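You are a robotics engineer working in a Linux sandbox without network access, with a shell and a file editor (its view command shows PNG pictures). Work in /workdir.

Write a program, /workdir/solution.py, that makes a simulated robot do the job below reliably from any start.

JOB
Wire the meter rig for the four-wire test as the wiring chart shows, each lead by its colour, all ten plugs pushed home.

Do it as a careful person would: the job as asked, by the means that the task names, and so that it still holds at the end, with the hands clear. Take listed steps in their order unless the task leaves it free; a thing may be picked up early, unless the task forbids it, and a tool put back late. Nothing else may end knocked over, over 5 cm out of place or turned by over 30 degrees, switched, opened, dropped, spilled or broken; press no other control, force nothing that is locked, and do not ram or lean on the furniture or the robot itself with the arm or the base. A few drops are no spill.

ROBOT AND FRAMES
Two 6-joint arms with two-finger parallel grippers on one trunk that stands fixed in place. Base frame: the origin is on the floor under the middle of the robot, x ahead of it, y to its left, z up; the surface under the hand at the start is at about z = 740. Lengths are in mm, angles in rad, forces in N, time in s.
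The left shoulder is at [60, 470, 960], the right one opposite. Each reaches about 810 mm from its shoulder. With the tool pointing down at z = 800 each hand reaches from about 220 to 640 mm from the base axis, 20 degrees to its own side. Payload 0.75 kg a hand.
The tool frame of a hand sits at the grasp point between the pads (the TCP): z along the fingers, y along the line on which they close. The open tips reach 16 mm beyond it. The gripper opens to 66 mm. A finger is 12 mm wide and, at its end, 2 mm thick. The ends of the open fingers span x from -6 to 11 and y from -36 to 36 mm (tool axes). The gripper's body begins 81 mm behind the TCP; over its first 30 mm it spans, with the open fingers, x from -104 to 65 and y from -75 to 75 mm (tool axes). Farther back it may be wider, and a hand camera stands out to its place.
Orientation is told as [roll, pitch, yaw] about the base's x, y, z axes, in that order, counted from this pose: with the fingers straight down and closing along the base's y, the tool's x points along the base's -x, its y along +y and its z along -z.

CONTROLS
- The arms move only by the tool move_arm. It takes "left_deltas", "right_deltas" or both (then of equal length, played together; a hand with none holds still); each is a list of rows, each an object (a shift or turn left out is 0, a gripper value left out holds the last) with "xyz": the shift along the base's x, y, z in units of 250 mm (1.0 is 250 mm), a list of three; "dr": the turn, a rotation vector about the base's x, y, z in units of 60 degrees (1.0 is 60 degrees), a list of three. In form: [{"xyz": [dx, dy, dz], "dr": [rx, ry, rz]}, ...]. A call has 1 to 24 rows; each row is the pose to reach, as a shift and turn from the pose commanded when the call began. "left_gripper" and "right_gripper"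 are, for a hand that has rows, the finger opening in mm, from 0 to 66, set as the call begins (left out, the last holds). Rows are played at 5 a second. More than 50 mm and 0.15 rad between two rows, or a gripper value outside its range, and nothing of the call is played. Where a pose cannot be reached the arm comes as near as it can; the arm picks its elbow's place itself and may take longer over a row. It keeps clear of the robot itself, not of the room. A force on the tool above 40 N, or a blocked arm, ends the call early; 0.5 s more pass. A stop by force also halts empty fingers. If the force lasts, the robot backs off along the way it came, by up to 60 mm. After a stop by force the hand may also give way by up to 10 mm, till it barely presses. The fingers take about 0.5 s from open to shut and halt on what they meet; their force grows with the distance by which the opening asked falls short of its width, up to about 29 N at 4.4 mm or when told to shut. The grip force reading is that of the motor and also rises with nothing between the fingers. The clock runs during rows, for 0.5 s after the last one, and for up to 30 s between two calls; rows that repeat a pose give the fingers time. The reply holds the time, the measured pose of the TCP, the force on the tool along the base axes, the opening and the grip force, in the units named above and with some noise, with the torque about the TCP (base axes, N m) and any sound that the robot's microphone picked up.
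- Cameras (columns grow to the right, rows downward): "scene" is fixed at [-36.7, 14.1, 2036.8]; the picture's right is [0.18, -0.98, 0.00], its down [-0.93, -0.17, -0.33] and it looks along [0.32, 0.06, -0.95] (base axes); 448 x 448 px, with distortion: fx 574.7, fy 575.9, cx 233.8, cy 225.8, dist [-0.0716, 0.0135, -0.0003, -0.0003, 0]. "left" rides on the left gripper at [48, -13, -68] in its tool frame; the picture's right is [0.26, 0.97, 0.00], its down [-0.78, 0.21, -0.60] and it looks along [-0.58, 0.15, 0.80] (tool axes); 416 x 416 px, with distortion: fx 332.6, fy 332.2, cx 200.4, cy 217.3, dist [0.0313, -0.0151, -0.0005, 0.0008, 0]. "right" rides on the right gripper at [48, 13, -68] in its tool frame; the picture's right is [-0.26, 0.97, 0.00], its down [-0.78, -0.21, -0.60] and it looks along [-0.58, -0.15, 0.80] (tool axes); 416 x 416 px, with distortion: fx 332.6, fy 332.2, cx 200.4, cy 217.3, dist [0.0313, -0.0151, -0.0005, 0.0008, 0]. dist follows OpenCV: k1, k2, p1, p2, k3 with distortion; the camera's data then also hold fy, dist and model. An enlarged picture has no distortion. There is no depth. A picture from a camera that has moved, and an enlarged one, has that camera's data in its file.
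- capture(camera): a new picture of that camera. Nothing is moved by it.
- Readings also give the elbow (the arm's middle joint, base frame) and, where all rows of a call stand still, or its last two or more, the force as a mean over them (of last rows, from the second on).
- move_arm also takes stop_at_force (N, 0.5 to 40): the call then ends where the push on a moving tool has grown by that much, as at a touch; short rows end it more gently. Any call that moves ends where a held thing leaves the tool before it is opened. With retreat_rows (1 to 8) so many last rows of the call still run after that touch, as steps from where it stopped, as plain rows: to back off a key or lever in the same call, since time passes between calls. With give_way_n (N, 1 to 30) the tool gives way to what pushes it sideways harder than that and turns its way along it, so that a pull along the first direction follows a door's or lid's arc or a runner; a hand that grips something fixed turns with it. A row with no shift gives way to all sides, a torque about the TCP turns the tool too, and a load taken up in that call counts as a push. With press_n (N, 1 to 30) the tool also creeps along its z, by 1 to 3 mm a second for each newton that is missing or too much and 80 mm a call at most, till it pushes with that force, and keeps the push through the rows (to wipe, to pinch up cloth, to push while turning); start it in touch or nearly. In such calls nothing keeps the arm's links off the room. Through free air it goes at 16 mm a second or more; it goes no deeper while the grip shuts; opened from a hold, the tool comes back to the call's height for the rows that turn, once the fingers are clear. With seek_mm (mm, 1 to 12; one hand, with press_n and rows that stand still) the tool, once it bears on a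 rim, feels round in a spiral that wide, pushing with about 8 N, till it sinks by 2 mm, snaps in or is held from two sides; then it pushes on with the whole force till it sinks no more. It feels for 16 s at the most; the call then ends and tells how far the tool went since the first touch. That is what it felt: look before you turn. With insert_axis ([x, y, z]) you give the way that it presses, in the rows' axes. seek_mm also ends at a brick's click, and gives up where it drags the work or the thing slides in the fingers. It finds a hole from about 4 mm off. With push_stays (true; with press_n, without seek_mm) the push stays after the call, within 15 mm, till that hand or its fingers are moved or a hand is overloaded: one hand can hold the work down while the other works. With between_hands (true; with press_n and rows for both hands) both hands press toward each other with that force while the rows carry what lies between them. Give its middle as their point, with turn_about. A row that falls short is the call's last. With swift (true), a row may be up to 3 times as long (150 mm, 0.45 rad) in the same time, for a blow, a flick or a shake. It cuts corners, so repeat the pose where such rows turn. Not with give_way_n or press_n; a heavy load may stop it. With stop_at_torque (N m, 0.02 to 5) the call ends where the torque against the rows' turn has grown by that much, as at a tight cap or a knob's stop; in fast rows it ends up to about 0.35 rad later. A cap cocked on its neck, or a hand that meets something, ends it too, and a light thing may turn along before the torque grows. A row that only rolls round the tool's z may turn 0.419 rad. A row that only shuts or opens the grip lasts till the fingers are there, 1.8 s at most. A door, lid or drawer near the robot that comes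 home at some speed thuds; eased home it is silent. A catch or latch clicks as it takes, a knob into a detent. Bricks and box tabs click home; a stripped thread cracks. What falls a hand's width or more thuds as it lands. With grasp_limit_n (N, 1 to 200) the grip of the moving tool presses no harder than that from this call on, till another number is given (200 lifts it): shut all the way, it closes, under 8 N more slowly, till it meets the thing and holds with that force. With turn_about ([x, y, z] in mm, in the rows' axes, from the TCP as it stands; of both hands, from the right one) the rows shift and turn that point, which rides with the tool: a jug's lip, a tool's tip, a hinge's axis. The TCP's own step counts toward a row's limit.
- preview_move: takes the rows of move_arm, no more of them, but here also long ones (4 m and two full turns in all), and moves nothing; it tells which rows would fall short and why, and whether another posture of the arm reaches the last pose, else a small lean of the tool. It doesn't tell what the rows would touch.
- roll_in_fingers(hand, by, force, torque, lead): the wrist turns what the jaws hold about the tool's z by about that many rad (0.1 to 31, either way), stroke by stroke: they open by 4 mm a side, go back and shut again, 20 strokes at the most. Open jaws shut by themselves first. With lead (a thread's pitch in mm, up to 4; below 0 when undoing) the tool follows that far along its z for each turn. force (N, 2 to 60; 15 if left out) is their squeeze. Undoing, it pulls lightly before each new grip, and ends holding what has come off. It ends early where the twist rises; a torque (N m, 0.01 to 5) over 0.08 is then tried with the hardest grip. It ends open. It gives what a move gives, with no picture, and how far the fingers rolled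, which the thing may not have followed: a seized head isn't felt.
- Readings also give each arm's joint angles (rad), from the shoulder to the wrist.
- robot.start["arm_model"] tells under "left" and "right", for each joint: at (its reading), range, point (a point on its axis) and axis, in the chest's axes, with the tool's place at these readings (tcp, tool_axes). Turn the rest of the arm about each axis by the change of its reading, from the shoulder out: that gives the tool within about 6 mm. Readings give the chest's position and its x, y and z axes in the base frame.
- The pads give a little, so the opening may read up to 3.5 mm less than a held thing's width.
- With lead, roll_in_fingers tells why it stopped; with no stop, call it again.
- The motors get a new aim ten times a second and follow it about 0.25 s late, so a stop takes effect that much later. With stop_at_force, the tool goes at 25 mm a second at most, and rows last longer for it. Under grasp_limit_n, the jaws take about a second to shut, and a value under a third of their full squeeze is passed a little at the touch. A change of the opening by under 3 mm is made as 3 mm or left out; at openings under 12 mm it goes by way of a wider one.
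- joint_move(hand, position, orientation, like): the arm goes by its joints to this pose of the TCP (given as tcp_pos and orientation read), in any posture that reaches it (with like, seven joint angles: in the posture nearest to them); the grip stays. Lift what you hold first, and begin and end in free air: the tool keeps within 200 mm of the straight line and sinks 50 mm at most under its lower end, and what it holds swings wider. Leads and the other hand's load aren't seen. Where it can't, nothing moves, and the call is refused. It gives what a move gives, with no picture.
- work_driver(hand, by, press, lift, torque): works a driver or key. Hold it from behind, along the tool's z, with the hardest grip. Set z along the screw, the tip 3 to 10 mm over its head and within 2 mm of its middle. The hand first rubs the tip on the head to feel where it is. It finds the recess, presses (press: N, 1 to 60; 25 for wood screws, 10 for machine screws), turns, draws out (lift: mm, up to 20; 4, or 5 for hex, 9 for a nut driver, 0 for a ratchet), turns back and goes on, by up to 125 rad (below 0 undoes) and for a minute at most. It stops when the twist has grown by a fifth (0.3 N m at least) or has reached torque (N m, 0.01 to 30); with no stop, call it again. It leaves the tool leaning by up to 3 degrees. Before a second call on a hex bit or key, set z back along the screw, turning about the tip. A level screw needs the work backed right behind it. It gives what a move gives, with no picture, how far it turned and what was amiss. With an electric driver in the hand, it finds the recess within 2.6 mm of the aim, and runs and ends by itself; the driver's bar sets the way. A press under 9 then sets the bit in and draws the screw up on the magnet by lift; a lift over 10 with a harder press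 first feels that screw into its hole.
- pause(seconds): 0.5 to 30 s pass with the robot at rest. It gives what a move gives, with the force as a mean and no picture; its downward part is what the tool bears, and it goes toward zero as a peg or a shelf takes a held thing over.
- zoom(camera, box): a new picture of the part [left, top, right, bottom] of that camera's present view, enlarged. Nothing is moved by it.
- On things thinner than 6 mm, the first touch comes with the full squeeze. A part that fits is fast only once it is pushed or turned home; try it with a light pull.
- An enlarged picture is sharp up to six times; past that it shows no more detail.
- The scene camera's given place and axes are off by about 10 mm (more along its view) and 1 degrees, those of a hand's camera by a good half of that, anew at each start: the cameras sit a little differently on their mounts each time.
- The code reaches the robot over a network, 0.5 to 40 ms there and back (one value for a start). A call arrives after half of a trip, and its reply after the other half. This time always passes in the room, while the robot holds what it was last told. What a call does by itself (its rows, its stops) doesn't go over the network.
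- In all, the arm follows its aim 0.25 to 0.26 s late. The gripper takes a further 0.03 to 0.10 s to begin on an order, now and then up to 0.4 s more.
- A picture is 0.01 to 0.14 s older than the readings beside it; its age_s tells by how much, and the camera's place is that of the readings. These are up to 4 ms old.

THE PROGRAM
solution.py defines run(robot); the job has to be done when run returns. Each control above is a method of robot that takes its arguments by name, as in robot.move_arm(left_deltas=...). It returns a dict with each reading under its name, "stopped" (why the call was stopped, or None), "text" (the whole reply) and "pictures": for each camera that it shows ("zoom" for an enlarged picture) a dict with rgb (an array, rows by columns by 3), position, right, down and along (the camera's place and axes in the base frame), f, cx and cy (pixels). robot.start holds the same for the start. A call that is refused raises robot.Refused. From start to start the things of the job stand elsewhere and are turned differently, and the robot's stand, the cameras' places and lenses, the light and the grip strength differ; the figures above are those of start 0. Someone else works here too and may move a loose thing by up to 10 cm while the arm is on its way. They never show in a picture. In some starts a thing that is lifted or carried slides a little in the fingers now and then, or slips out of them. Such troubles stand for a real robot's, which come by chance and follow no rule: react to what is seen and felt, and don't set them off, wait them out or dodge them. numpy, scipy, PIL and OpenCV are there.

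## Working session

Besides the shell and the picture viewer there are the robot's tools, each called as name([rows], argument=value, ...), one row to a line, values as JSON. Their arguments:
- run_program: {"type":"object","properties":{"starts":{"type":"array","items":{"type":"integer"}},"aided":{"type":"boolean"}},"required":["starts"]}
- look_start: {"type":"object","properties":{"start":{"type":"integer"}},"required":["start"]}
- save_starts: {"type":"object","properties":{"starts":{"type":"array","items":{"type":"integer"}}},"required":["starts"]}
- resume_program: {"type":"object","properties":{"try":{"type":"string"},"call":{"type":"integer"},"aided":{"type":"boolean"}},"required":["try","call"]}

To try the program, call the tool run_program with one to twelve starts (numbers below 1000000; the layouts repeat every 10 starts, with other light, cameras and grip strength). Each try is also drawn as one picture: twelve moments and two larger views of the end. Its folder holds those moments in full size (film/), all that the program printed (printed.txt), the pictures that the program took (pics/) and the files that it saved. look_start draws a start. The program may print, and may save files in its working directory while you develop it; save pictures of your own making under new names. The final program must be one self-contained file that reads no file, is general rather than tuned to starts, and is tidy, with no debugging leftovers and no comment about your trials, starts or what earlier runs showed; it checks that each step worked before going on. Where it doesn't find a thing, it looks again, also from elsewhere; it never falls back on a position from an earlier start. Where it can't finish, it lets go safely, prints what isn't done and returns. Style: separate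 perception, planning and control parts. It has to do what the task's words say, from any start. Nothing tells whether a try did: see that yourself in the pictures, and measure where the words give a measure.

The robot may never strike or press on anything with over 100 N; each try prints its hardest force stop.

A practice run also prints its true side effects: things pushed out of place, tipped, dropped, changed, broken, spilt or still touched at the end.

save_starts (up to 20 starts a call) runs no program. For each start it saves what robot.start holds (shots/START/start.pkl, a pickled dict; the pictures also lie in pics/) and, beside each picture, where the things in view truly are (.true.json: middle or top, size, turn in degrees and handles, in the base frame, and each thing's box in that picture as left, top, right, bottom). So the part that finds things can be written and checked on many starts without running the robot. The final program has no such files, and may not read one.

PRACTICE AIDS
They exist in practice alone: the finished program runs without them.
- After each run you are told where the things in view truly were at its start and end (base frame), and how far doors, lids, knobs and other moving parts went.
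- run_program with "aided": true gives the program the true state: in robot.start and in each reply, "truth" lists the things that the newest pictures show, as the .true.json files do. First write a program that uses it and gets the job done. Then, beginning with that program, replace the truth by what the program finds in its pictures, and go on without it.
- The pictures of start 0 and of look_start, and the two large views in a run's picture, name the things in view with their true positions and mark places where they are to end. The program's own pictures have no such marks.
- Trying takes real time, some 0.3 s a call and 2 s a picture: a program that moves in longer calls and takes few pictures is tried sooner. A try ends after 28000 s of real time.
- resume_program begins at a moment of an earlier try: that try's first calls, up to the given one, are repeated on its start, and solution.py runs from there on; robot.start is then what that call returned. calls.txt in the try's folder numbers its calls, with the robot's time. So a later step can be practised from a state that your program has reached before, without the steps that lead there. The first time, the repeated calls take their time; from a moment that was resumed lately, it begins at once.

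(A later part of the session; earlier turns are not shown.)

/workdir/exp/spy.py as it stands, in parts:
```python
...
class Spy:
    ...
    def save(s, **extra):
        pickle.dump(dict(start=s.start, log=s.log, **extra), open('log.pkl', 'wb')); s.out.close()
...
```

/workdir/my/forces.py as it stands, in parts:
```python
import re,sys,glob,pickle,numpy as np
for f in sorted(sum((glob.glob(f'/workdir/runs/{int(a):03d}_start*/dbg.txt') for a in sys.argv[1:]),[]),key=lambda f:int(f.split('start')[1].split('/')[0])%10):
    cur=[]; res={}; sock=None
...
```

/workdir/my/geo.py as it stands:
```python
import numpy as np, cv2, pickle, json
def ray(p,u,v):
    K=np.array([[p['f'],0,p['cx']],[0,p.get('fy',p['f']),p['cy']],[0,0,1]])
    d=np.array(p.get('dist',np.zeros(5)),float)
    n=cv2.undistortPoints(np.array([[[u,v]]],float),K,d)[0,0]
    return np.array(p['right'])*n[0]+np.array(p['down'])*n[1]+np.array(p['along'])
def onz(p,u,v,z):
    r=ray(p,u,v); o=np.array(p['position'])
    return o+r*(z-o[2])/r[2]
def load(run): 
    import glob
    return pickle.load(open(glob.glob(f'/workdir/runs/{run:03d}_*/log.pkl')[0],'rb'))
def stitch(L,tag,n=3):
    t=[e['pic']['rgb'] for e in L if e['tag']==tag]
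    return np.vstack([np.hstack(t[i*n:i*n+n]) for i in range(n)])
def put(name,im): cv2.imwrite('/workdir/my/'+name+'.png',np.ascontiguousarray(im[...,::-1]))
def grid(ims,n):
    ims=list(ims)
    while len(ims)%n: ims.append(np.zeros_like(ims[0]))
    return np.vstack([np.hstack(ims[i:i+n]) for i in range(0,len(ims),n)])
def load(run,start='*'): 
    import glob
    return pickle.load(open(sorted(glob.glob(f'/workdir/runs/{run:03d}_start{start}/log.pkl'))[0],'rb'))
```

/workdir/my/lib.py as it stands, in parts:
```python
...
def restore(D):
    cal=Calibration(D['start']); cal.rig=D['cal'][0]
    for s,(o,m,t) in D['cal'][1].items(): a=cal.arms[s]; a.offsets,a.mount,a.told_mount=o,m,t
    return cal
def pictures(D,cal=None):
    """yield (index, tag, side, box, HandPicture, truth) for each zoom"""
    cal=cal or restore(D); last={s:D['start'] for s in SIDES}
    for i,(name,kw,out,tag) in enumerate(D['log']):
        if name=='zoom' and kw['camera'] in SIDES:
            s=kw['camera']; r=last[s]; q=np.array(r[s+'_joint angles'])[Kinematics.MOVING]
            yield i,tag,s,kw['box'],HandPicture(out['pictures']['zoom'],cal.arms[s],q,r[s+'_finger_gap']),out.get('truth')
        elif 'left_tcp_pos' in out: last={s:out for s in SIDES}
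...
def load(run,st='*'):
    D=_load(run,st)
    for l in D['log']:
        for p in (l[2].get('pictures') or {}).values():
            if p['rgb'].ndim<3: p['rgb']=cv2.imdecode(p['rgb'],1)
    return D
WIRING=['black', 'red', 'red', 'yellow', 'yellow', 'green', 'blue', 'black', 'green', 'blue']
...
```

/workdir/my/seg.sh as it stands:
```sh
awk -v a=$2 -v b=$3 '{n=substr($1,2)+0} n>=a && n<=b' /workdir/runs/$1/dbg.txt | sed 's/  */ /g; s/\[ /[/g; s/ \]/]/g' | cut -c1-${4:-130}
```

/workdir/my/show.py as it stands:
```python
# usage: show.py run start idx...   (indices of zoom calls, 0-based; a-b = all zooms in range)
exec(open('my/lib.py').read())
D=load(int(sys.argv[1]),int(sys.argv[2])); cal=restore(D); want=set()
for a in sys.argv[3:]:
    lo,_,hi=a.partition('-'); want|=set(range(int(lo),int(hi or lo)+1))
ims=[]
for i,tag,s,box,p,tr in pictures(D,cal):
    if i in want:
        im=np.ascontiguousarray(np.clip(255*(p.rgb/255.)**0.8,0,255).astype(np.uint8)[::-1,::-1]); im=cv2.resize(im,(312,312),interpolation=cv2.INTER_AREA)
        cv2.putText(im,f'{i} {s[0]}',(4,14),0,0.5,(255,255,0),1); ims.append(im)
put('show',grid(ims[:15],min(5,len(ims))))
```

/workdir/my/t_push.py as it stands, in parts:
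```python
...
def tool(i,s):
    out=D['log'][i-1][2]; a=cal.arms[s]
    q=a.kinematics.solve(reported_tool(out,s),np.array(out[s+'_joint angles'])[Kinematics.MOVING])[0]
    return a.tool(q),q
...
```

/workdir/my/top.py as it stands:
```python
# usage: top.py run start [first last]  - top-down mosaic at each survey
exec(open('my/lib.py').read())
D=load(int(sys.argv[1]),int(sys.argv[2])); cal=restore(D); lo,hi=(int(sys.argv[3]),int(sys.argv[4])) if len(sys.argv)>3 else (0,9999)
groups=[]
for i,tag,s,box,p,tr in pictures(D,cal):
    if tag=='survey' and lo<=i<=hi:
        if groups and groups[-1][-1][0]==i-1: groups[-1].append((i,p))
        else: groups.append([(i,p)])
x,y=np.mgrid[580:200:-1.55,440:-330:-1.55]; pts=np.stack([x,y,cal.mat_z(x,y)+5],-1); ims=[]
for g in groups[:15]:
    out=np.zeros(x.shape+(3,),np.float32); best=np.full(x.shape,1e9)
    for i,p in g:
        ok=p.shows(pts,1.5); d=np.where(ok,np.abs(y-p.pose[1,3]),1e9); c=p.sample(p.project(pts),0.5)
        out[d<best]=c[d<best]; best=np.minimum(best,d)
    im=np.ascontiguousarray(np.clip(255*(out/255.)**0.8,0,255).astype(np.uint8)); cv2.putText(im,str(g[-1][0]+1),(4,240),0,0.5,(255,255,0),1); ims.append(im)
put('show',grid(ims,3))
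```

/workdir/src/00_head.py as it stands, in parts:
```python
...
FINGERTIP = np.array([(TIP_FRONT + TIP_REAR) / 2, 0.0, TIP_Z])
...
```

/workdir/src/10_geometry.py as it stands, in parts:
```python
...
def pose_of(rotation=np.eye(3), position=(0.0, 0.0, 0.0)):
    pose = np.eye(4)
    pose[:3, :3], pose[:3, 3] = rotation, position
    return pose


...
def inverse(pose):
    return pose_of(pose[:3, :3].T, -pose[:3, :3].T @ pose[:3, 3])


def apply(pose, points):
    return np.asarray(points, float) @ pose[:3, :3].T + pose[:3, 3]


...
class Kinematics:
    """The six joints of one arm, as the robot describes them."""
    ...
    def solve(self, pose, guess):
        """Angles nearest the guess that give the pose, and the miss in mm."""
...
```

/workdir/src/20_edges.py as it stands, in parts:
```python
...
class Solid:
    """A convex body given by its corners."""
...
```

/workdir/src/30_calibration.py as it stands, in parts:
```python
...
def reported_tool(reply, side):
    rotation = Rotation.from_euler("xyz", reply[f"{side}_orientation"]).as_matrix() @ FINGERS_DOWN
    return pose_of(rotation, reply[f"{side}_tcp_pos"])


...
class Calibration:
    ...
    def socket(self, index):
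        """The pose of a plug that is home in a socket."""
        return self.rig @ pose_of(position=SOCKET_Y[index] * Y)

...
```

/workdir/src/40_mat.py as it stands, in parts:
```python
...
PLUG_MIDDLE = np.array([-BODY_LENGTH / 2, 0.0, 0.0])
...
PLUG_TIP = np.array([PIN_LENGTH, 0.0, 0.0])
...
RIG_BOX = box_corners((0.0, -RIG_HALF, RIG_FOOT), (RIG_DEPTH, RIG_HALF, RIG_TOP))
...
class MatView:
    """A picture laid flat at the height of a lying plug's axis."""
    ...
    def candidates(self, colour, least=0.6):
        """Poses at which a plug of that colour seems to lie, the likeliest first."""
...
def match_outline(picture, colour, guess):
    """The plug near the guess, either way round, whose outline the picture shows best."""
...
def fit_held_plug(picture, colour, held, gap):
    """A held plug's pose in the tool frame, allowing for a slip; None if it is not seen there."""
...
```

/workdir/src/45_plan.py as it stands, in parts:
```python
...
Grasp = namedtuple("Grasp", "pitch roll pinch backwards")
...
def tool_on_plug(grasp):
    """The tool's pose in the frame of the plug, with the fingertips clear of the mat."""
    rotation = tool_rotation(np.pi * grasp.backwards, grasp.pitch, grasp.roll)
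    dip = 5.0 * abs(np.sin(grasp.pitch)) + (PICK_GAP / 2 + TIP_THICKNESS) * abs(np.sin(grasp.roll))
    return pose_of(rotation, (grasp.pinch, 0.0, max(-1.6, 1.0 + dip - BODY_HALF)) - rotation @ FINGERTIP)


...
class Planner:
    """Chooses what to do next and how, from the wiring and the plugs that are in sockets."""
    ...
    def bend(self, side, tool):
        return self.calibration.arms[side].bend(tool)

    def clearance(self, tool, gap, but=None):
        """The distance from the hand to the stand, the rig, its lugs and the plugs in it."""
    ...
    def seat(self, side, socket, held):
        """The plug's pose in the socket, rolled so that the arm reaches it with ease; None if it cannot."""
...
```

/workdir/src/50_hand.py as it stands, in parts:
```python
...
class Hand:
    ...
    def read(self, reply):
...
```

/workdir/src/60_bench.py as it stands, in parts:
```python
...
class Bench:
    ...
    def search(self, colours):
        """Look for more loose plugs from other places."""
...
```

```bash
cd /workdir && cat > my/pushdata.py <<'P'
exec(open('my/lib.py').read())
import re,glob
rows=[]
for f in sorted(sum((glob.glob(f'/workdir/runs/{int(a):03d}_start*/dbg.txt') for a in sys.argv[1:]),[])):
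    run,st=int(f.split('/')[-2][:3]),int(f.split('start')[1].split('/')[0]); D=load(run,st); cal=restore(D); cur=[]
    for l in open(f):
        m=re.search(r'STEP \w+ \w+ \[.*?\] \((\d), .(\w+)',l)
        if m: sock,side=int(m[1]),m[2]
        m=re.search(r'\[(\d+)\] +(push|enter) (-?[\d.]+) N (-?[\d.]+) \[(.*?)\] \[(.*?)\].* T(\d+)\S+ p(\S+) w(\S+)',l)
        if m:
            o=D['log'][int(m[1])-1][2]; arm=cal.arms[side]
            ang=arm.kinematics.solve(reported_tool(o,side),np.array(o[f'{side}_joint angles'])[Kinematics.MOVING])[0]
            T=inverse(cal.socket(sock))@arm.tool(ang); ft=apply(T,FINGERTIP); tr=min([t for t in o['truth'] if t['name'].endswith('plug')],key=lambda t:np.linalg.norm(t['centre']-arm.tool(ang)[:3,3]))
            cur.append(dict(run=run,st=st,sock=sock,side=side,i=int(m[1]),kind=m[2],depth=float(m[3]),N=float(m[4]),lat=[float(v) for v in m[5].split()],F=[float(v) for v in m[6].split()],x=int(m[7]),p=float(m[8]),w=float(m[9]),T=T,ft=ft,ang=ang,tr=tr))
        if '  rim' in l: cur=[]
        if 'pushed' in l and cur: rows.append(('snap' in l,cur)); cur=[]
pickle.dump(rows,open('my/push.pkl','wb')); print(len(rows)); print(rows[0][1][0]['tr'])
P
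python3 my/pushdata.py 24 25; python3 - <<'P'
exec(open('my/lib.py').read())
rows=pickle.load(open('my/push.pkl','rb'))
for snap,c in rows:
    if (c[0]['st'],c[0]['i']//10) in ((11,87),(11,91)):
        for r in c[::2]:
            dR=Rotation.from_matrix(r['T'][:3,:3]@c[0]['T'][:3,:3].T).as_rotvec()*57.3
            print(r['i'],r['kind'],r['x'],'N',r['N'],'p',r['p'],'w',r['w'],'ft',r['ft'].round(1),'dR',dR.round(1),'dq',((r['ang']-c[0]['ang'])*57.3).round(1))
P
```

```text
135
{'name': 'red plug', 'centre': [483.0, 225.0, 772.0], 'size': [12.0, 12.0, 57.0], 'yaw': -89.0, 'tilt': 93, 'foot_top_z': [765.0, 780.0]}
873 enter 483 N 0.0 p -1.0 w 1.0 ft [-43.3  -0.4  -2.3] dR [0. 0. 0.] dq [0. 0. 0. 0. 0. 0.]
875 enter 486 N 0.2 p -1.0 w 1.0 ft [-39.5  -0.7  -2.2] dR [0.  0.1 0.1] dq [-0.2  0.5 -0.9  0.3  0.5 -0.3]
877 enter 488 N 2.0 p -1.0 w 1.0 ft [-37.6  -0.9  -3.7] dR [0.1 0.4 0.2] dq [-0.3  1.  -1.8  0.7  1.1 -0.7]
878 push 490 N 2.0 p -1.0 w 1.0 ft [-35.7  -1.   -2.8] dR [ 0.1  0.5 -0.1] dq [-0.4  1.1 -2.2  1.   1.4 -1.4]
880 push 491 N 3.7 p 0.0 w 1.0 ft [-34.8  -0.7  -2.9] dR [ 0.3  0.8 -0.2] dq [-0.5  1.4 -2.8  1.1  2.1 -1.9]
882 push 491 N 5.5 p 1.0 w 1.0 ft [-34.7  -1.   -2. ] dR [ 0.6  1.5 -0. ] dq [-0.4  1.6 -3.5  1.6  3.4 -2.2]
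884 push 492 N 7.6 p 1.0 w 1.0 ft [-34.2  -1.1  -1.9] dR [ 0.7  1.9 -0.1] dq [-0.5  1.8 -4.   2.   4.  -2.6]
886 push 494 N 6.9 p 3.0 w 1.0 ft [-31.4  -1.1  -1. ] dR [ 0.7  2.  -0. ] dq [-0.7  2.1 -4.9  2.3  4.7 -3.1]
888 push 495 N 10.3 p 3.0 w 1.0 ft [-30.5  -1.2  -0.5] dR [ 0.8  2.4 -0.1] dq [-0.7  2.3 -5.5  2.6  5.5 -3.5]
890 push 496 N 10.7 p 4.0 w 1.0 ft [-29.9  -1.2  -0.2] dR [ 0.8  2.6 -0.1] dq [-0.8  2.4 -5.8  2.9  5.9 -3.9]
892 push 496 N 16.1 p 4.0 w 1.0 ft [-29.9  -1.2   0.1] dR [ 0.9  3.1 -0.3] dq [-0.9  2.6 -6.3  3.3  6.6 -4.6]
894 push 496 N 23.8 p 4.0 w 1.0 ft [-29.6  -1.3  -0. ] dR [ 1.2  3.7 -0.5] dq [-0.9  2.9 -7.   3.6  7.6 -5.1]
896 push 497 N 22.0 p 3.0 w 1.0 ft [-28.8  -1.   -0.7] dR [ 1.1  3.7 -1.2] dq [-1.1  3.  -7.   4.   7.3 -6.3]
898 push 497 N 19.5 p 2.0 w 1.0 ft [-27.9  -1.4  -1.2] dR [ 1.   3.6 -0.3] dq [-1.   3.2 -7.2  3.7  7.4 -5.1]
900 push 498 N 17.0 p 2.0 w 2.0 ft [-27.7  -1.8  -1.4] dR [1.2 3.8 0. ] dq [-0.8  3.4 -7.7  3.4  8.  -4.5]
902 push 498 N 20.8 p 2.0 w 0.0 ft [-26.7  -1.   -1.6] dR [ 1.2  3.9 -1.4] dq [-1.2  3.4 -7.7  4.1  7.8 -6.7]
904 push 500 N 21.8 p 1.0 w 1.0 ft [-24.8  -1.4  -1.9] dR [ 0.9  3.8 -0.5] dq [-1.2  3.7 -8.1  4.2  7.8 -5.9]
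906 push 500 N 12.1 p 0.0 w 2.0 ft [-24.6  -1.6  -2.6] dR [1.  3.7 0.2] dq [-1.1  3.8 -8.2  3.8  7.8 -4.8]
914 push 500 N -1.7 p 0.0 w 1.0 ft [-29.   -1.   -1.9] dR [0. 0. 0.] dq [0. 0. 0. 0. 0. 0.]
916 push 500 N 3.2 p 0.0 w 1.0 ft [-29.1  -1.   -1.8] dR [ 0.2  0.3 -0.1] dq [ 0.   0.1 -0.3  0.1  0.6 -0.2]
918 push 500 N 8.5 p 1.0 w 1.0 ft [-29.   -0.8  -1.3] dR [ 0.5  0.9 -0.3] dq [-0.   0.3 -0.9  0.5  1.6 -0.9]
920 push 500 N 10.8 p 1.0 w 1.0 ft [-28.9  -0.6  -1. ] dR [ 0.6  1.3 -0.7] dq [-0.1  0.3 -1.2  1.   2.1 -1.9]
922 push 500 N 11.5 p 2.0 w 1.0 ft [-29.1  -0.8  -0.8] dR [ 0.8  1.8 -0.6] dq [-0.1  0.5 -1.8  1.3  3.1 -2.1]
924 push 500 N 15.6 p 2.0 w 1.0 ft [-29.   -0.8  -0.6] dR [ 0.9  2.2 -0.8] dq [-0.1  0.6 -2.2  1.7  3.7 -2.6]
926 push 500 N 16.9 p 3.0 w 1.0 ft [-29.   -1.   -0.4] dR [ 1.1  2.8 -1. ] dq [-0.2  0.8 -2.7  2.1  4.6 -3.3]
928 push 500 N 21.0 p 3.0 w 1.0 ft [-28.9  -0.8  -0.5] dR [ 1.3  3.3 -1.1] dq [-0.2  1.1 -3.2  2.4  5.4 -3.8]
930 push 500 N 14.8 p 2.0 w 1.0 ft [-28.8  -1.   -0.7] dR [ 1.1  3.6 -1.6] dq [-0.4  1.2 -3.5  3.1  5.6 -5. ]
932 push 500 N 14.0 p 2.0 w 1.0 ft [-28.6  -1.   -0.9] dR [ 1.3  3.6 -0.5] dq [-0.2  1.3 -3.7  2.5  6.  -3.4]
934 push 500 N 12.9 p 1.0 w 2.0 ft [-28.2  -1.9  -1.4] dR [ 1.4  3.5 -0.2] dq [ 0.   1.5 -3.9  2.   6.1 -2.5]
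936 push 500 N 15.5 p 0.0 w 1.0 ft [-27.4  -1.7  -2.4] dR [ 1.1  3.6 -1.3] dq [-0.3  1.6 -3.9  3.   5.7 -4.5]
```

```bash
cd /workdir && cat > my/pushheld.py <<'P'
exec(open('my/lib.py').read())
rows=pickle.load(open('my/push.pkl','rb')); out=[]; key=None
for snap,c in rows:
    r=c[0]
    if r['kind']!='enter': continue
    if key!=(r['run'],r['st']):
        key=(r['run'],r['st']); D=load(*key); cal=restore(D); P={i:p for i,tag,s,box,p,tr in pictures(D,cal) if tag=='step'}
    p=P[max(i for i in P if i<r['i'])]
    guess=inverse(r['T'])@pose_of(position=(r['depth'],r['lat'][0],r['lat'][1]-0.4))
    held=fit_held_plug(p,WIRING[r['sock']],guess,10.9)
    if held is None: continue
    out.append((snap,c,held))
pickle.dump(out,open('my/push2.pkl','wb')); print(len(out))
P
python3 my/pushheld.py >/dev/null; cat > my/pushreg.py <<'P'
exec(open('my/lib.py').read())
rows=pickle.load(open('my/push2.pkl','rb')); print(len(rows))
A=[]
for k,(snap,c,held) in enumerate(rows):
    pin=apply(inverse(held),FINGERTIP)[0]; q=apply(held,(pin,0,0)); tip=apply(held,PLUG_TIP)
    e=[r for r in c if r['kind']=='push'][0]; t0=apply(e['T'],tip)
    for r in c:
        if r['kind']=='push' and r['x']%50>=44 and r['N']>8 and r['depth']<-1.5:
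            z=apply(r['T'],q); ax=(r['T']@held)[:3,0]
            A.append((k,r['side']=='left',r['sock'],r['st'],r['p'],r['w'],z[1],z[2],-np.degrees(ax[2]),np.degrees(ax[1]),r['N'],t0[1],t0[2],pin))
A=np.array(A); np.save('my/pushA.npy',A); print(A.shape)
def fit(y,cols,names):
    M=np.c_[np.ones(len(A)),A[:,cols]]; b=np.linalg.lstsq(M,y,rcond=None)[0]; print(dict(zip(['1']+names,b.round(2).tolist())),'res',(y-M@b).std().round(2),'raw',y.mean().round(2),y.std().round(2))
fit(A[:,4],[7],['z']); fit(A[:,4],[8],['tilt']); fit(A[:,4],[7,8],['z','tilt']); fit(A[:,4],[7,8,10],['z','tilt','N']); fit(A[:,4],[7,8,10,12],['z','tilt','N','tip0']); fit(A[:,4],[7,12],['z','tip0'])
fit(A[:,5],[6],['y']); fit(A[:,5],[9],['yaw']); fit(A[:,5],[6,9],['y','yaw']); fit(A[:,5],[6,9,11],['y','yaw','tip0']);fit(A[:,5],[6,9,11,1],['y','yaw','tip0','left'])
for side in (1,0):
  for s in range(10):
    m=(A[:,1]==side)&(A[:,2]==s)
    if m.any(): print('lr'[1-side],s,m.sum(),'p',A[m,4].mean().round(1),A[m,4].std().round(1),'w',A[m,5].mean().round(1),A[m,5].std().round(1),'z',A[m,7].mean().round(1),'tilt',A[m,8].mean().round(1),'y',A[m,6].mean().round(1),'yaw',A[m,9].mean().round(1))
P
python3 my/pushreg.py
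```

```text
105
(861, 14)
{'1': 0.47, 'z': 0.72} res 1.41 raw 0.27 1.58
{'1': 0.24, 'tilt': 0.13} res 1.56 raw 0.27 1.58
{'1': 0.79, 'z': 1.45, 'tilt': -0.42} res 1.32 raw 0.27 1.58
{'1': -1.15, 'z': 1.37, 'tilt': -0.46, 'N': 0.13} res 1.21 raw 0.27 1.58
{'1': -1.25, 'z': 1.44, 'tilt': -0.51, 'N': 0.14, 'tip0': -0.1} res 1.2 raw 0.27 1.58
{'1': 0.95, 'z': 0.86, 'tip0': 0.55} res 1.33 raw 0.27 1.58
{'1': -0.66, 'y': -0.23} res 8.23 raw -0.64 8.23
{'1': -0.66, 'yaw': 0.81} res 8.2 raw -0.64 8.23
{'1': -0.62, 'y': 0.62, 'yaw': 1.17} res 8.19 raw -0.64 8.23
{'1': -0.66, 'y': 3.33, 'yaw': 2.61, 'tip0': -3.69} res 8.1 raw -0.64 8.23
{'1': 1.39, 'y': 3.3, 'yaw': 3.04, 'tip0': -4.93, 'left': -2.99} res 8.03 raw -0.64 8.23
l 0 131 p 1.8 1.6 w -5.6 19.9 z -0.0 tilt 0.4 y -0.1 yaw -0.1
l 1 117 p 0.6 1.4 w -0.1 0.6 z 0.1 tilt 1.1 y -0.0 yaw 0.1
l 2 93 p 0.2 1.4 w 0.4 0.6 z -0.1 tilt 0.7 y -0.4 yaw 0.3
l 3 93 p -0.6 1.4 w -0.0 0.8 z -0.4 tilt -0.7 y -0.1 yaw -0.1
l 4 66 p -0.2 0.8 w 0.9 0.7 z -0.3 tilt 0.2 y -0.7 yaw 0.9
l 5 68 p -1.1 1.2 w 1.2 2.6 z -0.3 tilt 1.4 y -0.6 yaw 0.2
l 6 43 p -1.3 1.4 w 0.3 1.1 z -1.1 tilt 0.3 y -1.0 yaw 0.5
r 6 33 p 0.9 1.4 w -1.4 1.1 z -0.2 tilt 0.2 y 0.9 yaw -0.8
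r 7 60 p 0.1 1.1 w -0.9 1.5 z -0.4 tilt -0.3 y 0.9 yaw -0.6
r 8 72 p 0.4 1.0 w -0.5 0.6 z -0.4 tilt -0.3 y 0.5 yaw -0.5
r 9 85 p 0.4 1.2 w 1.7 4.0 z -0.6 tilt -0.4 y 0.2 yaw -0.1
```

```bash
cd /workdir && cat > my/pushreg2.py <<'P'
exec(open('my/lib.py').read())
rows=pickle.load(open('my/push2.pkl','rb'))
A=[]
for k,(snap,c,held) in enumerate(rows):
    pin=apply(inverse(held),FINGERTIP)[0]; q=apply(held,(pin,0,0)); tip=apply(held,PLUG_TIP)
    e=[r for r in c if r['kind']=='push'][0]; t0=apply(e['T'],tip); f=c[0]; ax0=(f['T']@held)[:3,0]
    for r in c:
        if r['kind']=='push' and r['x']%50>=44 and r['depth']<-1.5:
            z=apply(r['T'],q); ax=(r['T']@held)[:3,0]
            A.append((k,r['side']=='left',r['sock'],r['st'],r['p'],z[2],-np.degrees(ax[2]),r['N'],t0[2],pin,r['ang'][2],f['p']+np.degrees(ax0[2]),r['lat'][1] if len(r['lat'])>2 else 0,apply(e['T'],q)[2],e['p'],snap))
A=np.array(A); ks=np.unique(A[:,0])
def demean(v): return v-np.array([v[A[:,0]==k].mean(0) for k in A[:,0]])
for cols,names in (([5],'z'),([5,6],'z tilt'),([5,7],'z N'),([5,6,7],'z tilt N'),([5,6,7,12],'z tilt N Fz')):
    M=demean(A[:,cols]); y=demean(A[:,4]); b=np.linalg.lstsq(M,y,rcond=None)[0]; print(names,b.round(2),(y-M@b).std().round(2),y.std().round(2))
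off=A[:,4]-1.5*A[:,5]-0.04*A[:,7]
B=np.array([np.r_[A[A[:,0]==k].mean(0),off[A[:,0]==k].mean()] for k in ks])
print('offset',B[:,-1].mean().round(2),B[:,-1].std().round(2))
for cols,names in (([10],'bend'),([10,1],'bend left'),([10,8],'bend tip0'),([10,11],'bend angerr'),([10,13],'bend z0')):
    M=np.c_[np.ones(len(B)),B[:,cols]]; b=np.linalg.lstsq(M,B[:,-1],rcond=None)[0]; print(names,b.round(2),(B[:,-1]-M@b).std().round(2))
print('angle error in free air',B[:,11].mean().round(2),B[:,11].std().round(2),np.polyfit(B[:,10],B[:,11],1).round(2),'tip0',B[:,8].mean().round(2),B[:,8].std().round(2),np.polyfit(B[:,10],B[:,8],1).round(2))
for st in np.unique(B[:,3]):
    m=B[:,3]==st; print(int(st),' '.join(f"{'rl'[int(b[1])]}{int(b[2])}:{b[-1]:+.1f}{'' if b[-2] else '!'}" for b in sorted(B[m],key=lambda b:b[2])))
P
python3 my/pushreg2.py
```

```text
z [1.8] 0.39 0.88
z tilt [1.26 0.46] 0.33 0.88
z N [1.45 0.04] 0.36 0.88
z tilt N [ 1.26  0.49 -0.  ] 0.33 0.88
z tilt N Fz [ 1.31  0.46 -0.01 -0.02] 0.33 0.88
offset 0.02 1.53
bend [-2.4   1.61] 1.5
bend left [-2.66  2.19 -0.89] 1.45
bend tip0 [-1.76  1.63  0.75] 1.33
bend angerr [-1.64  1.23  0.58] 0.75
bend z0 [-3.84  1.27 -1.23] 0.99
angle error in free air -0.31 2.25 [ 0.67 -1.31] tip0 -0.89 0.92 [-0.02 -0.86]
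0 l0:+0.3 l1:-1.1 l2:-1.8 l3:-0.7 l4:-4.6! l5:-0.3! l5:-0.2 r6:-0.3 r7:+0.5 r8:+0.7 r9:+0.5
1 l0:+2.2 l1:+0.6 l2:+0.4 l3:+0.1 l4:+0.5 l5:+0.8 l6:+0.5 r7:+1.3 r8:+0.8 r9:+2.3
3 l0:+1.8 l1:+0.7 l2:+0.4 l3:-0.5 l4:-0.7 l5:-1.3 r6:+0.8 r7:-0.5 r8:+0.6 r9:+0.6
7 l0:+2.1 l1:+0.5 l2:+1.3 l3:-1.6 l4:+0.9 l5:+0.4 r6:+0.8 r7:+1.2 r8:-0.1 r9:-0.4
11 l0:+2.6! l0:+2.1! l0:+1.4! l0:+2.1 l1:+0.6 l2:+0.6 l3:+0.7 l4:-0.2 l5:-6.1 l6:+0.5 r7:-0.3 r8:+1.0 r9:+1.2
12 l0:-5.2! l1:-4.6! l1:+0.1! l1:-0.2 l2:-0.5 l3:-0.8! l4:-0.4 l5:+0.1 r6:+1.4 r7:+0.1 r8:+1.1 r9:+0.7
14 l0:+2.1 l1:+0.7 l2:+0.8 l3:+0.1 l4:-0.1 l5:-0.3 l6:-0.3! r7:-0.7 r8:-0.2 r9:+0.3
15 l0:+0.9 l1:+0.8 l2:+0.2 l3:-0.3 l4:-0.3 l5:-4.5 l6:-2.1 r7:-0.4 r8:+0.3 r9:+0.7
16 l0:+1.7 l1:-0.3 l2:+0.4 l3:-1.2 l4:-0.1 l5:-2.6 l6:-0.4 r7:+1.1 r8:-0.2 r9:+0.0
18 l0:+2.9 l1:-0.5 l2:-4.2 l3:-0.5 l4:-0.1 l5:-0.2 l6:+0.8! r8:+0.0 r9:+0.3
```

```bash
cd /workdir && python3 - <<'P'
exec(open('my/lib.py').read())
rows=pickle.load(open('my/push.pkl','rb'))
# chance of advancing in the next step, by tilt and force, for rows at the detent (x = 498..501)
from collections import defaultdict
T=defaultdict(list)
for snap,c in rows:
    c=[r for r in c if r['kind']=='push']
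    for a,b in zip(c,c[1:]):
        xa,xb=(a['x']-40)%50,(b['x']-40)%50
        if 8<=xa<=11 and abs(a['w'])<=1 and not (a['st']==12 and a['i']>1800):
            T[(xa>=10,int(np.clip(a['p'],-3,3)),int(np.clip(a['N']//4*4,8,20)))].append(xb>xa or (snap and b is c[-1]))
for deep in (False,True):
    print('deep' if deep else 'at 498-499')
    for p in range(-3,4): print(p,'  '.join(f"N{n}:{sum(T[deep,p,n])}/{len(T[deep,p,n])}" for n in (8,12,16,20)))
rows=pickle.load(open('my/push2.pkl','rb')); B=[]
for k,(snap,c,held) in enumerate(rows):
    pin=apply(inverse(held),FINGERTIP)[0]; q=apply(held,(pin,0,0)); tip=apply(held,PLUG_TIP); R=[r for r in c if r['kind']=='push' and r['x']%50>=44 and r['depth']<-1.5]
    if not R: continue
    e=[r for r in c if r['kind']=='push'][0]; ax0=(c[0]['T']@held)[:3,0]
    B.append((np.mean([r['p']-1.8*apply(r['T'],q)[2] for r in R]),apply(e['T'],tip)[2],e['lat'][1] if 0 else [r for r in c if r['kind']=='enter'][-1]['lat'][1],c[0]['p']+np.degrees(ax0[2]),e['ang'][2],np.mean([r['p']-1.8*r['ft'][2] for r in R]),e['sock'],e['ft'][2],e['p'],
      np.mean([r['w']+1.8*apply(r['T'],q)[1] for r in R]),apply(e['T'],tip)[1],e['side']=='left',np.mean([r['w'] for r in R])))
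B=np.array(B); ok=np.abs(B[:,3])<3.5; print(ok.sum(),len(B),'tip diff',np.median(np.abs(B[:,1]+0.4-B[:,2])).round(2))
for y,cols,names in ((0,[],''),(0,[1],'tip0'),(0,[4],'bend'),(0,[1,4],'tip0 bend'),(3,[],'angerr'),(5,[],'ft')):
    M=np.c_[np.ones(ok.sum()),B[ok][:,cols]]; b=np.linalg.lstsq(M,B[ok,y],rcond=None)[0]; print(y,names,b.round(2),(B[ok,y]-M@b).std().round(2))
ok&=np.abs(B[:,12])<4
for side in (1,0):
    m=ok&(B[:,11]==side); print('yaw offset',B[m,9].mean().round(2),B[m,9].std().round(2),'tip y',B[m,10].mean().round(2),B[m,10].std().round(2),np.polyfit(B[m,10],B[m,9],1).round(2),'w',B[m,12].mean().round(2),B[m,12].std().round(2))
P
```

```text
at 498-499
-3 N8:0/8  N12:0/5  N16:0/2  N20:0/6
-2 N8:0/4  N12:1/3  N16:0/6  N20:1/9
-1 N8:1/3  N12:1/18  N16:11/20  N20:2/2
0 N8:0/7  N12:2/22  N16:18/34  N20:4/4
1 N8:0/6  N12:3/32  N16:29/75  N20:9/10
2 N8:4/8  N12:3/10  N16:13/33  N20:17/39
3 N8:0/1  N12:0/1  N16:0/1  N20:1/6
deep
-3 N8:0/0  N12:0/0  N16:0/0  N20:0/0
-2 N8:0/3  N12:0/0  N16:0/2  N20:0/10
-1 N8:1/16  N12:1/3  N16:1/3  N20:1/12
0 N8:1/35  N12:1/9  N16:0/9  N20:2/16
1 N8:1/30  N12:8/24  N16:5/28  N20:6/32
2 N8:1/15  N12:1/24  N16:3/39  N20:2/39
3 N8:0/3  N12:0/9  N16:0/18  N20:0/20
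96 105 tip diff 0.04
0  [1.08] 0.89
0 tip0 [ 0.95 -0.17] 0.88
0 bend [-1.87  1.91] 0.81
0 tip0 bend [-2.1  -0.21  1.96] 0.8
3 angerr [0.29] 0.88
5 ft [3.59] 1.78
yaw offset -0.43 0.91 tip y -0.33 0.5 [1.39 0.02] w 0.33 0.69
yaw offset 0.45 0.63 tip y 0.42 0.24 [ 1.18 -0.05] w -0.73 0.79
```

```bash
cd /workdir && python3 - <<'P'
import re,glob
for f in sorted(glob.glob('runs/02[45]_start*/dbg.txt')):
    L=open(f).read().split('\n'); after=[]; fin=[]
    for k,l in enumerate(L):
        m=re.search(r'seated (\w+) ([\d.]+) \[ *(\S+)',l)
        if m:
            (after if 'pushed' in L[k-1] else fin).append(f"{'K' if m[1]=='black' else m[1][0].upper()}{float(m[3]):+.1f}"+('' if 'snap' in L[k-1] or 'pushed' not in L[k-1] else '!'))
    print(f.split('/')[1],' '.join(after),'\n     |',' '.join(fin))
P
sh my/seg.sh 025_start12 1805 1870 100 | grep -v -E "enter|push " | head -30
```

```text
024_start0 R+0.5 R-0.3 B+0.1 B+0.5 G-0.0 G-0.2 K+0.8 K+0.6 Y+0.2 Y-1.1 
     | K+0.2 R+0.3 R-0.1 Y-0.0 Y-0.4 G+0.7 B+0.1 G-0.0 K-0.2 B+1.4
024_start1 R+0.7 R+0.5 G+0.6 G-0.1 B+0.7 Y+0.4 Y+0.6 B-0.6 K+1.3 K+0.9 
     | K-7.0 K+1.0 K-4.0 B-10.0 B-10.0 B-4.0 K+1.0 K-5.0 K-0.0 K-7.0 K+1.0 K-4.0 K+1.0 K-5.0 K-0.0 K-8.0 K+1.0 K-4.0 K+1.0 K-4.0 K-0.0 K+0.9 R-0.1 R-0.6 Y+0.3 Y+0.3 G-0.3 B-0.1 B+0.6 G+0.1 K+0.8
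024_start3 R-0.5 R-0.2 B-0.3 B+0.3 K-0.2 Y+0.3 Y-0.2 G-0.1 G-0.7 K+1.7 
     | K+1.1 R-0.1 R+0.1 Y+0.2 Y-0.7 G+0.4 B+0.2 G-0.0 K+1.1 B+0.2
024_start7 R-0.3 R-0.2 B+0.6 B+1.2 G-0.1 G+0.6 K+0.6 K+0.4 Y-0.2 Y+0.2 
     | K+0.8 R+0.8 R+0.8 Y+0.6 Y+0.4 G-0.1 B+0.2 G+0.1 K+1.2 B+0.5
025_start11 R+0.9 R+0.0 B-0.3 B-0.8 G+0.5 G-0.2 Y-0.2 Y+0.2 K+1.4 K+0.1 
     | K+2.1 R+0.4 R+0.1 Y-0.1 Y+0.8 G+0.2 B-0.4 B+0.2 G+1.1 K+0.3
025_start12 R-7.6! R-10.1! R-8.6! R-0.8 R-0.2 B-0.2 B+0.9 G-0.1 G-0.1 K+0.9 K+0.3 Y-0.4 Y+0.7 R+0.0 
     | Y-3.0 Y+1.0 Y-0.0 K-1.4 R-3.1 R-4.0 R-4.0 R-0.1 Y+0.9 Y-0.1 G-1.3 B+0.3 G-0.5 K+1.2 B+1.2 K-0.2 R+0.4 R-0.2 Y+0.8 Y-0.3 G-1.5 B+0.5 G+0.1 K+0.8 B+0.3
025_start14 R+0.3 R+0.4 B+0.7 B+0.1 K+1.6 K+0.7 G+1.1 G-0.3 Y+0.9 Y-0.2 
     | K+0.5 R+0.5 R+1.1 Y+0.9 Y-0.2 G+0.5 B+0.3 G+0.6 K+1.1 B+0.6
025_start15 R+0.2 R+0.4 B-1.1 B+0.9 G+0.9 G-0.4 K+1.1 K+0.8 Y+0.4 Y-0.2 
     | K+1.4 R+0.5 R+0.1 Y+0.7 Y-0.4 G-0.2 B+0.2 G-0.4 K+0.8 B-0.1
025_start16 R+0.1 R+0.6 B+0.5 B-0.6 K+1.7 G+0.9 G-0.7 Y-0.1 Y+0.4 K+0.8 
     | K+1.1 R+0.4 R+0.5 Y+1.1 Y+0.7 G-0.2 B-0.1 G-0.2 K+0.4 B+0.2
025_start18 R+0.4 R+0.6 B-0.1 B+0.1 G+0.3 G-0.2 Y+0.3 Y-0.1 K+1.2 K+1.0 
     | K+0.0 K-5.0 K+1.0 K+0.0 R-0.5 R-0.2 Y+0.1 Y-0.3 G-0.4 B+0.2 G+0.3 K+1.2 B-0.7
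[1818] pushed N 2.6 [-13.6 0.3 -2.1] 13.8 snap bend 1.27 sways 1 None
[1823] seated yellow 0.64 [0.67 0.02 -0.38 0.52 0.38 -0.91] 1.0
[1826] seated black 0.76 [-1.35 -0.31 -0.39 -13.77 1.8 0.7] 0.8
[1828] seated red 0.91 [-3.15 -0.25 -0.79 -0.13 -2.27 0.02] 1.0
[1830] seated red 0.95 [-4.05 -0.67 -0.4 -39.06 0.06 -0.88] 0.85
[1832] seated red 0.93 [-3.99 -0.12 -0.66 0.18 0.34 0.01] 1.0
[1834] seated red 0.92 [-0.08 -0.09 -0.68 -7.04 -1.78 0.03] 1.0
[1836] seated yellow 0.93 [0.88 0.06 -0.78 2.08 -1.38 -0.93] 1.0
[1838] seated yellow 0.97 [-0.15 -0.12 -0.34 -29.33 1.73 0.15] 0.99
[1840] seated green 0.96 [-1.33 -0.16 -0.27 -21.3 1.9 0.16] 0.96
[1843] seated blue 0.94 [0.32 0.26 -0.97 7.92 0.07 -0.13] 0.99
[1845] seated green 0.92 [-0.47 0.26 -0.46 10.48 1.89 -0.29] 0.96
[1847] seated black 0.81 [1.24 0.5 -0.28 -60.61 -1.93 -2.56] 0.99
[1849] seated blue 0.97 [1.17 1. -0.49 -54.02 -0.84 -0.32] 1.0
[1850] STEP push_again red [488. 226.] (1, 'left', 'left', ())
[1856] down [-0.08 -0.07 0.72] [2.1 -1.8 4.5]
[1857] gap 10.9
```

```bash
cd /workdir && python3 my/top.py 25 18 0 1450; sh my/seg.sh 025_start18 1097 1335 140 | grep -v -E "seated|loose|enter|push |down|lying" | head -50
```

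```text
[1097] STEP take_step black [348. 73.] (7, 'right', 'right', ())
[1104] grasp [3. 12.] -16.0 False [364.51 59. 751.99 -2.93 -9.36 -34.67]
[1112] gap 12.1
[1114] held (157, 0.69, array([-0.91, -0.16, 1.96, -10.78, 0.8 , 0.14])) 12.1
[1114] lay [337. 36. 746.95 0. 0. 0.]
[1118] drag 14.0 [335. 40. 827.] [14.4 24.3 -7.3]
[1119] drag 18.0 [335. 39. 802.] [6.2 7.6 2.5]
[1120] drag 17.0 [334. 39. 796.] [5.3 8.7 3.]
[1125] TROUBLE the black plug did not go into its socket
[1137] STEP take_step black [324. 66.] (7, 'right', 'right', ())
[1141] grasp [15. 12.] -13.0 False [341.24 61.07 749.45 -1.04 -5.21 -22.5]
[1149] gap 12.9
[1151] held (155, 0.88, array([-2.62, -0.37, 2.46, 22.7 , -1.11, -0.95])) 12.9
[1156] drag 18.0 [407. -46. 828.] [11. 15.7 -5.7]
[1157] drag 17.0 [430. -47. 827.] [-8. -9. 2.1]
[1158] drag 15.0 [443. -50. 811.] [-4.9 -3.3 4.2]
[1159] drag 16.0 [444. -49. 797.] [-0.5 0.5 4.5]
[1160] drag 16.0 [444. -49. 797.] [-1. 0.5 4.2]
[1161] held (157, 0.85, array([0.32, -0.43, 0.58, 23.41, -4.64, -0.31])) 12.9
[1161] lay [337. 24. 746.98 0. 0. 0.]
[1174] TROUBLE the black plug did not go into its socket
[1186] STEP take_step black [324. 23.] (7, 'right', 'right', ())
[1190] grasp [15. 0.] -13.0 False [339.81 19.88 746.45 0.2 1.82 -12.39]
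[1197] gap 12.9
[1199] held (143, 0.82, array([-0.18, -0.39, 2.02, -33.97, -1.49, -0.85])) 12.9
[1208] held (161, 0.87, array([0.02, -0.35, 0.76, 58.52, -4.27, 1.38])) 13.3
[1208] lay [397. 24. 748.73 10. 0. 0.]
[1220] TROUBLE the black plug did not go into its socket
[1257] STEP tug black left [348. 28.] [301. 178.]
[1263] high 0.0 3.497867250797981 [-8. 11.9 7.4]
[1266] gap 2.0
[1299] STEP take_step black [349. 130.] (7, 'right', 'right', ())
[1303] grasp [22. 12.] -25.0 True [327.66 122.59 745.98 5.88 1.12 -158.27]
[1311] gap 12.9
[1313] held None 12.9
[1313] lay [409. -72. 747.46 0. 0. -70.01]
[1317] drag 12.0 [374. 49. 831.] [12.2 16.6 -6.1]
[1318] drag 16.0 [379. 28. 834.] [11. 14.2 -6.2]
[1319] drag 16.0 [384. 4. 833.] [6.9 8.9 -7.4]
[1320] drag 27.0 [389. -13. 843.] [-3.3 -1.1 -4.6]
[1321] drag 31.0 [390. -31. 842.] [-11.9 -6. 0.2]
[1322] drag 31.0 [392. -33. 827.] [1.3 5.8 3.5]
[1323] drag 30.0 [392. -34. 808.] [1.1 4.1 2.7]
[1324] drag 30.0 [392. -34. 808.] [1.3 5. 3.9]
[1329] TROUBLE the black plug did not go into its socket
[1332] TROUBLE2 the right arm was stopped: stopped in row 4 (right hand): the held thing left the tool; the commanded pose is now the measur
```

View /workdir/my/show.png

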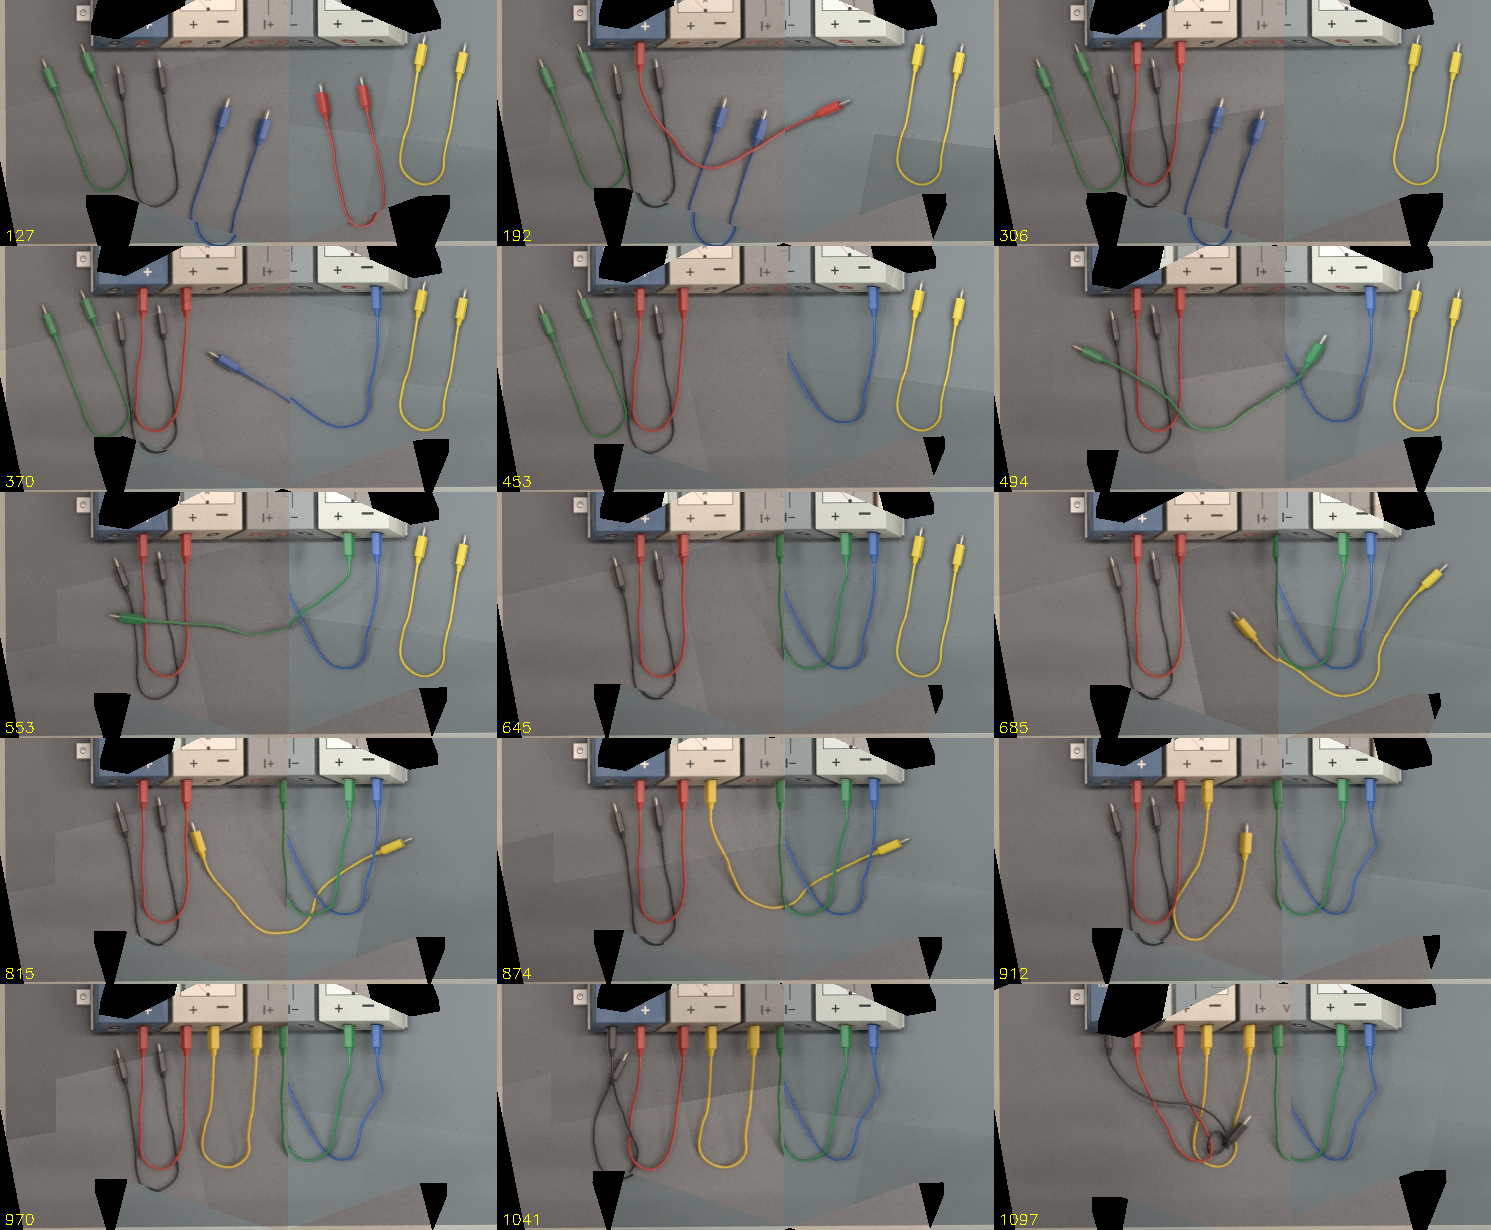

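```bash
cd /workdir && grep loose runs/025_start18/dbg.txt | cut -c1-260 | sed -n '1p;2p;13p;14p'; python3 - <<'P'
exec(open('my/lib.py').read())
D=load(25,18); cal=restore(D)
pl=Planner(cal,WIRING,{k:1 for k in range(10)})
for side,sock in (('right',7),('left',5),('left',1)):
  for pitch in (-3,3,10,15,22,30):
    o=[]
    for pinch in (-10,-13,-16,-19,-25):
        held=inverse(tool_on_plug(Grasp(np.radians(pitch),0,pinch,False)))
        s=pl.seat(side,sock,held)
        o.append('None' if s is None else f'{pl.clearance(s@inverse(held),12,but=sock):.1f}/{pl.bend(side,s@inverse(held)):.2f}')
    print(side,sock,pitch,o)
S=[x for x in pictures(D,cal) if x[1]=='survey'][:8]
for i,tag,s,box,p,tr in S:
    v=MatView(p,cal,[Solid(apply(cal.rig,RIG_BOX))])
    print(i,[(apply(c,PLUG_MIDDLE)[:2].round().tolist(),round(match_outline(p,'black',c).score,2)) for c in v.candidates('black',0.3)], v.shares['black'].max().round(2))
P
python3 my/show.py 25 18 119-126
```

```text
[127] loose blu(379,33,-16;0.97) blu(399,94,-16;0.97) red(420,-60,10;0.96) yel(483,-275,-10;0.92) red(431,-125,10;0.92) yel(495,-212,-10;0.91) gre(459,363,20;0.90) gre(483,303,24;0.87)
[192] loose red(412,-76,-66;0.97) blu(397,95,-16;0.97) blu(381,36,-20;0.93) yel(494,-213,-10;0.92) yel(482,-276,-10;0.91) gre(460,363,20;0.90) gre(482,303,24;0.88)
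[970] loose bla(436,186,12;0.69)
[1041] loose
right 7 -3 ['None', 'None', 'None', 'None', '2.4/1.16']
right 7 3 ['None', 'None', 'None', '1.9/1.25', '7.4/1.28']
right 7 10 ['None', '1.6/1.35', '4.5/1.36', '7.2/1.38', '14.3/1.30']
right 7 15 ['2.7/1.31', '5.7/1.33', '8.6/1.34', '11.5/1.35', '17.4/1.38']
right 7 22 ['5.4/1.41', '8.4/1.43', '11.4/1.44', '14.4/1.31', '20.3/1.33']
right 7 30 ['5.7/1.37', '8.7/1.38', '11.7/1.40', '14.7/1.41', '19.2/1.43']
left 5 -3 ['None', 'None', 'None', 'None', 'None']
left 5 3 ['None', 'None', 'None', '1.9/1.11', '6.3/1.14']
left 5 10 ['None', '1.6/1.21', '4.5/1.22', '5.5/1.24', '5.5/1.27']
left 5 15 ['2.0/1.28', '5.0/1.29', '5.0/1.30', '5.0/1.32', '5.0/1.34']
left 5 22 ['3.7/1.37', '3.7/1.38', '3.7/1.40', '3.7/1.41', '8.7/1.32']
left 5 30 ['5.7/1.35', '6.4/1.36', '6.4/1.37', '7.0/1.39', '9.6/1.41']
left 1 -3 ['None', 'None', '1.1/1.35', '4.1/1.37', '9.2/1.40']
left 1 3 ['None', '1.3/1.45', '3.8/1.47', '6.7/1.48', '12.5/1.51']
left 1 10 ['1.5/1.56', '4.4/1.57', '7.2/1.59', '10.0/1.60', '15.9/1.62']
left 1 15 ['3.4/1.64', '6.4/1.65', '9.4/1.66', '12.4/1.68', '17.7/1.70']
left 1 22 ['5.4/1.74', '8.4/1.75', '11.4/1.76', '14.4/1.78', '17.0/1.80']
left 1 30 ['5.7/1.84', '8.7/1.85', '11.7/1.86', '14.7/1.88', '16.0/1.90']
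119 [([456.0, 197.0], np.float64(0.43)), ([434.0, 254.0], np.float64(0.53)), ([432.0, 187.0], np.float64(0.46)), ([409.0, 247.0], np.float64(0.47))] 1.0
120 [([456.0, 197.0], np.float64(0.43)), ([434.0, 254.0], np.float64(0.53)), ([432.0, 187.0], np.float64(0.49)), ([283.0, 230.0], np.float64(0.35))] 1.0
121 [([458.0, 198.0], np.float64(0.48)), ([431.0, 187.0], np.float64(0.46)), ([449.0, 261.0], np.float64(0.53)), ([422.0, 250.0], np.float64(0.49))] 1.0
122 [([459.0, 198.0], np.float64(0.54)), ([435.0, 188.0], np.float64(0.56)), ([445.0, 260.0], np.float64(0.56)), ([601.0, 306.0], np.float64(0.47))] 1.0
123 [] 1.0
124 [([428.0, 181.0], np.float64(0.37)), ([455.0, 176.0], np.float64(0.31)), ([410.0, 175.0], np.float64(0.29)), ([457.0, 185.0], np.float64(0.47))] 1.0
125 [([210.0, -334.0], np.float64(0.21)), ([229.0, -352.0], np.float64(0.17)), ([220.0, -357.0], np.float64(0.22)), ([211.0, -324.0], np.float64(0.3))] 0.93
126 [([432.0, 181.0], np.float64(0.43)), ([302.0, 157.0], np.float64(0.27)), ([404.0, 179.0], np.float64(0.33)), ([458.0, 176.0], np.float64(0.35))] 1.0
```

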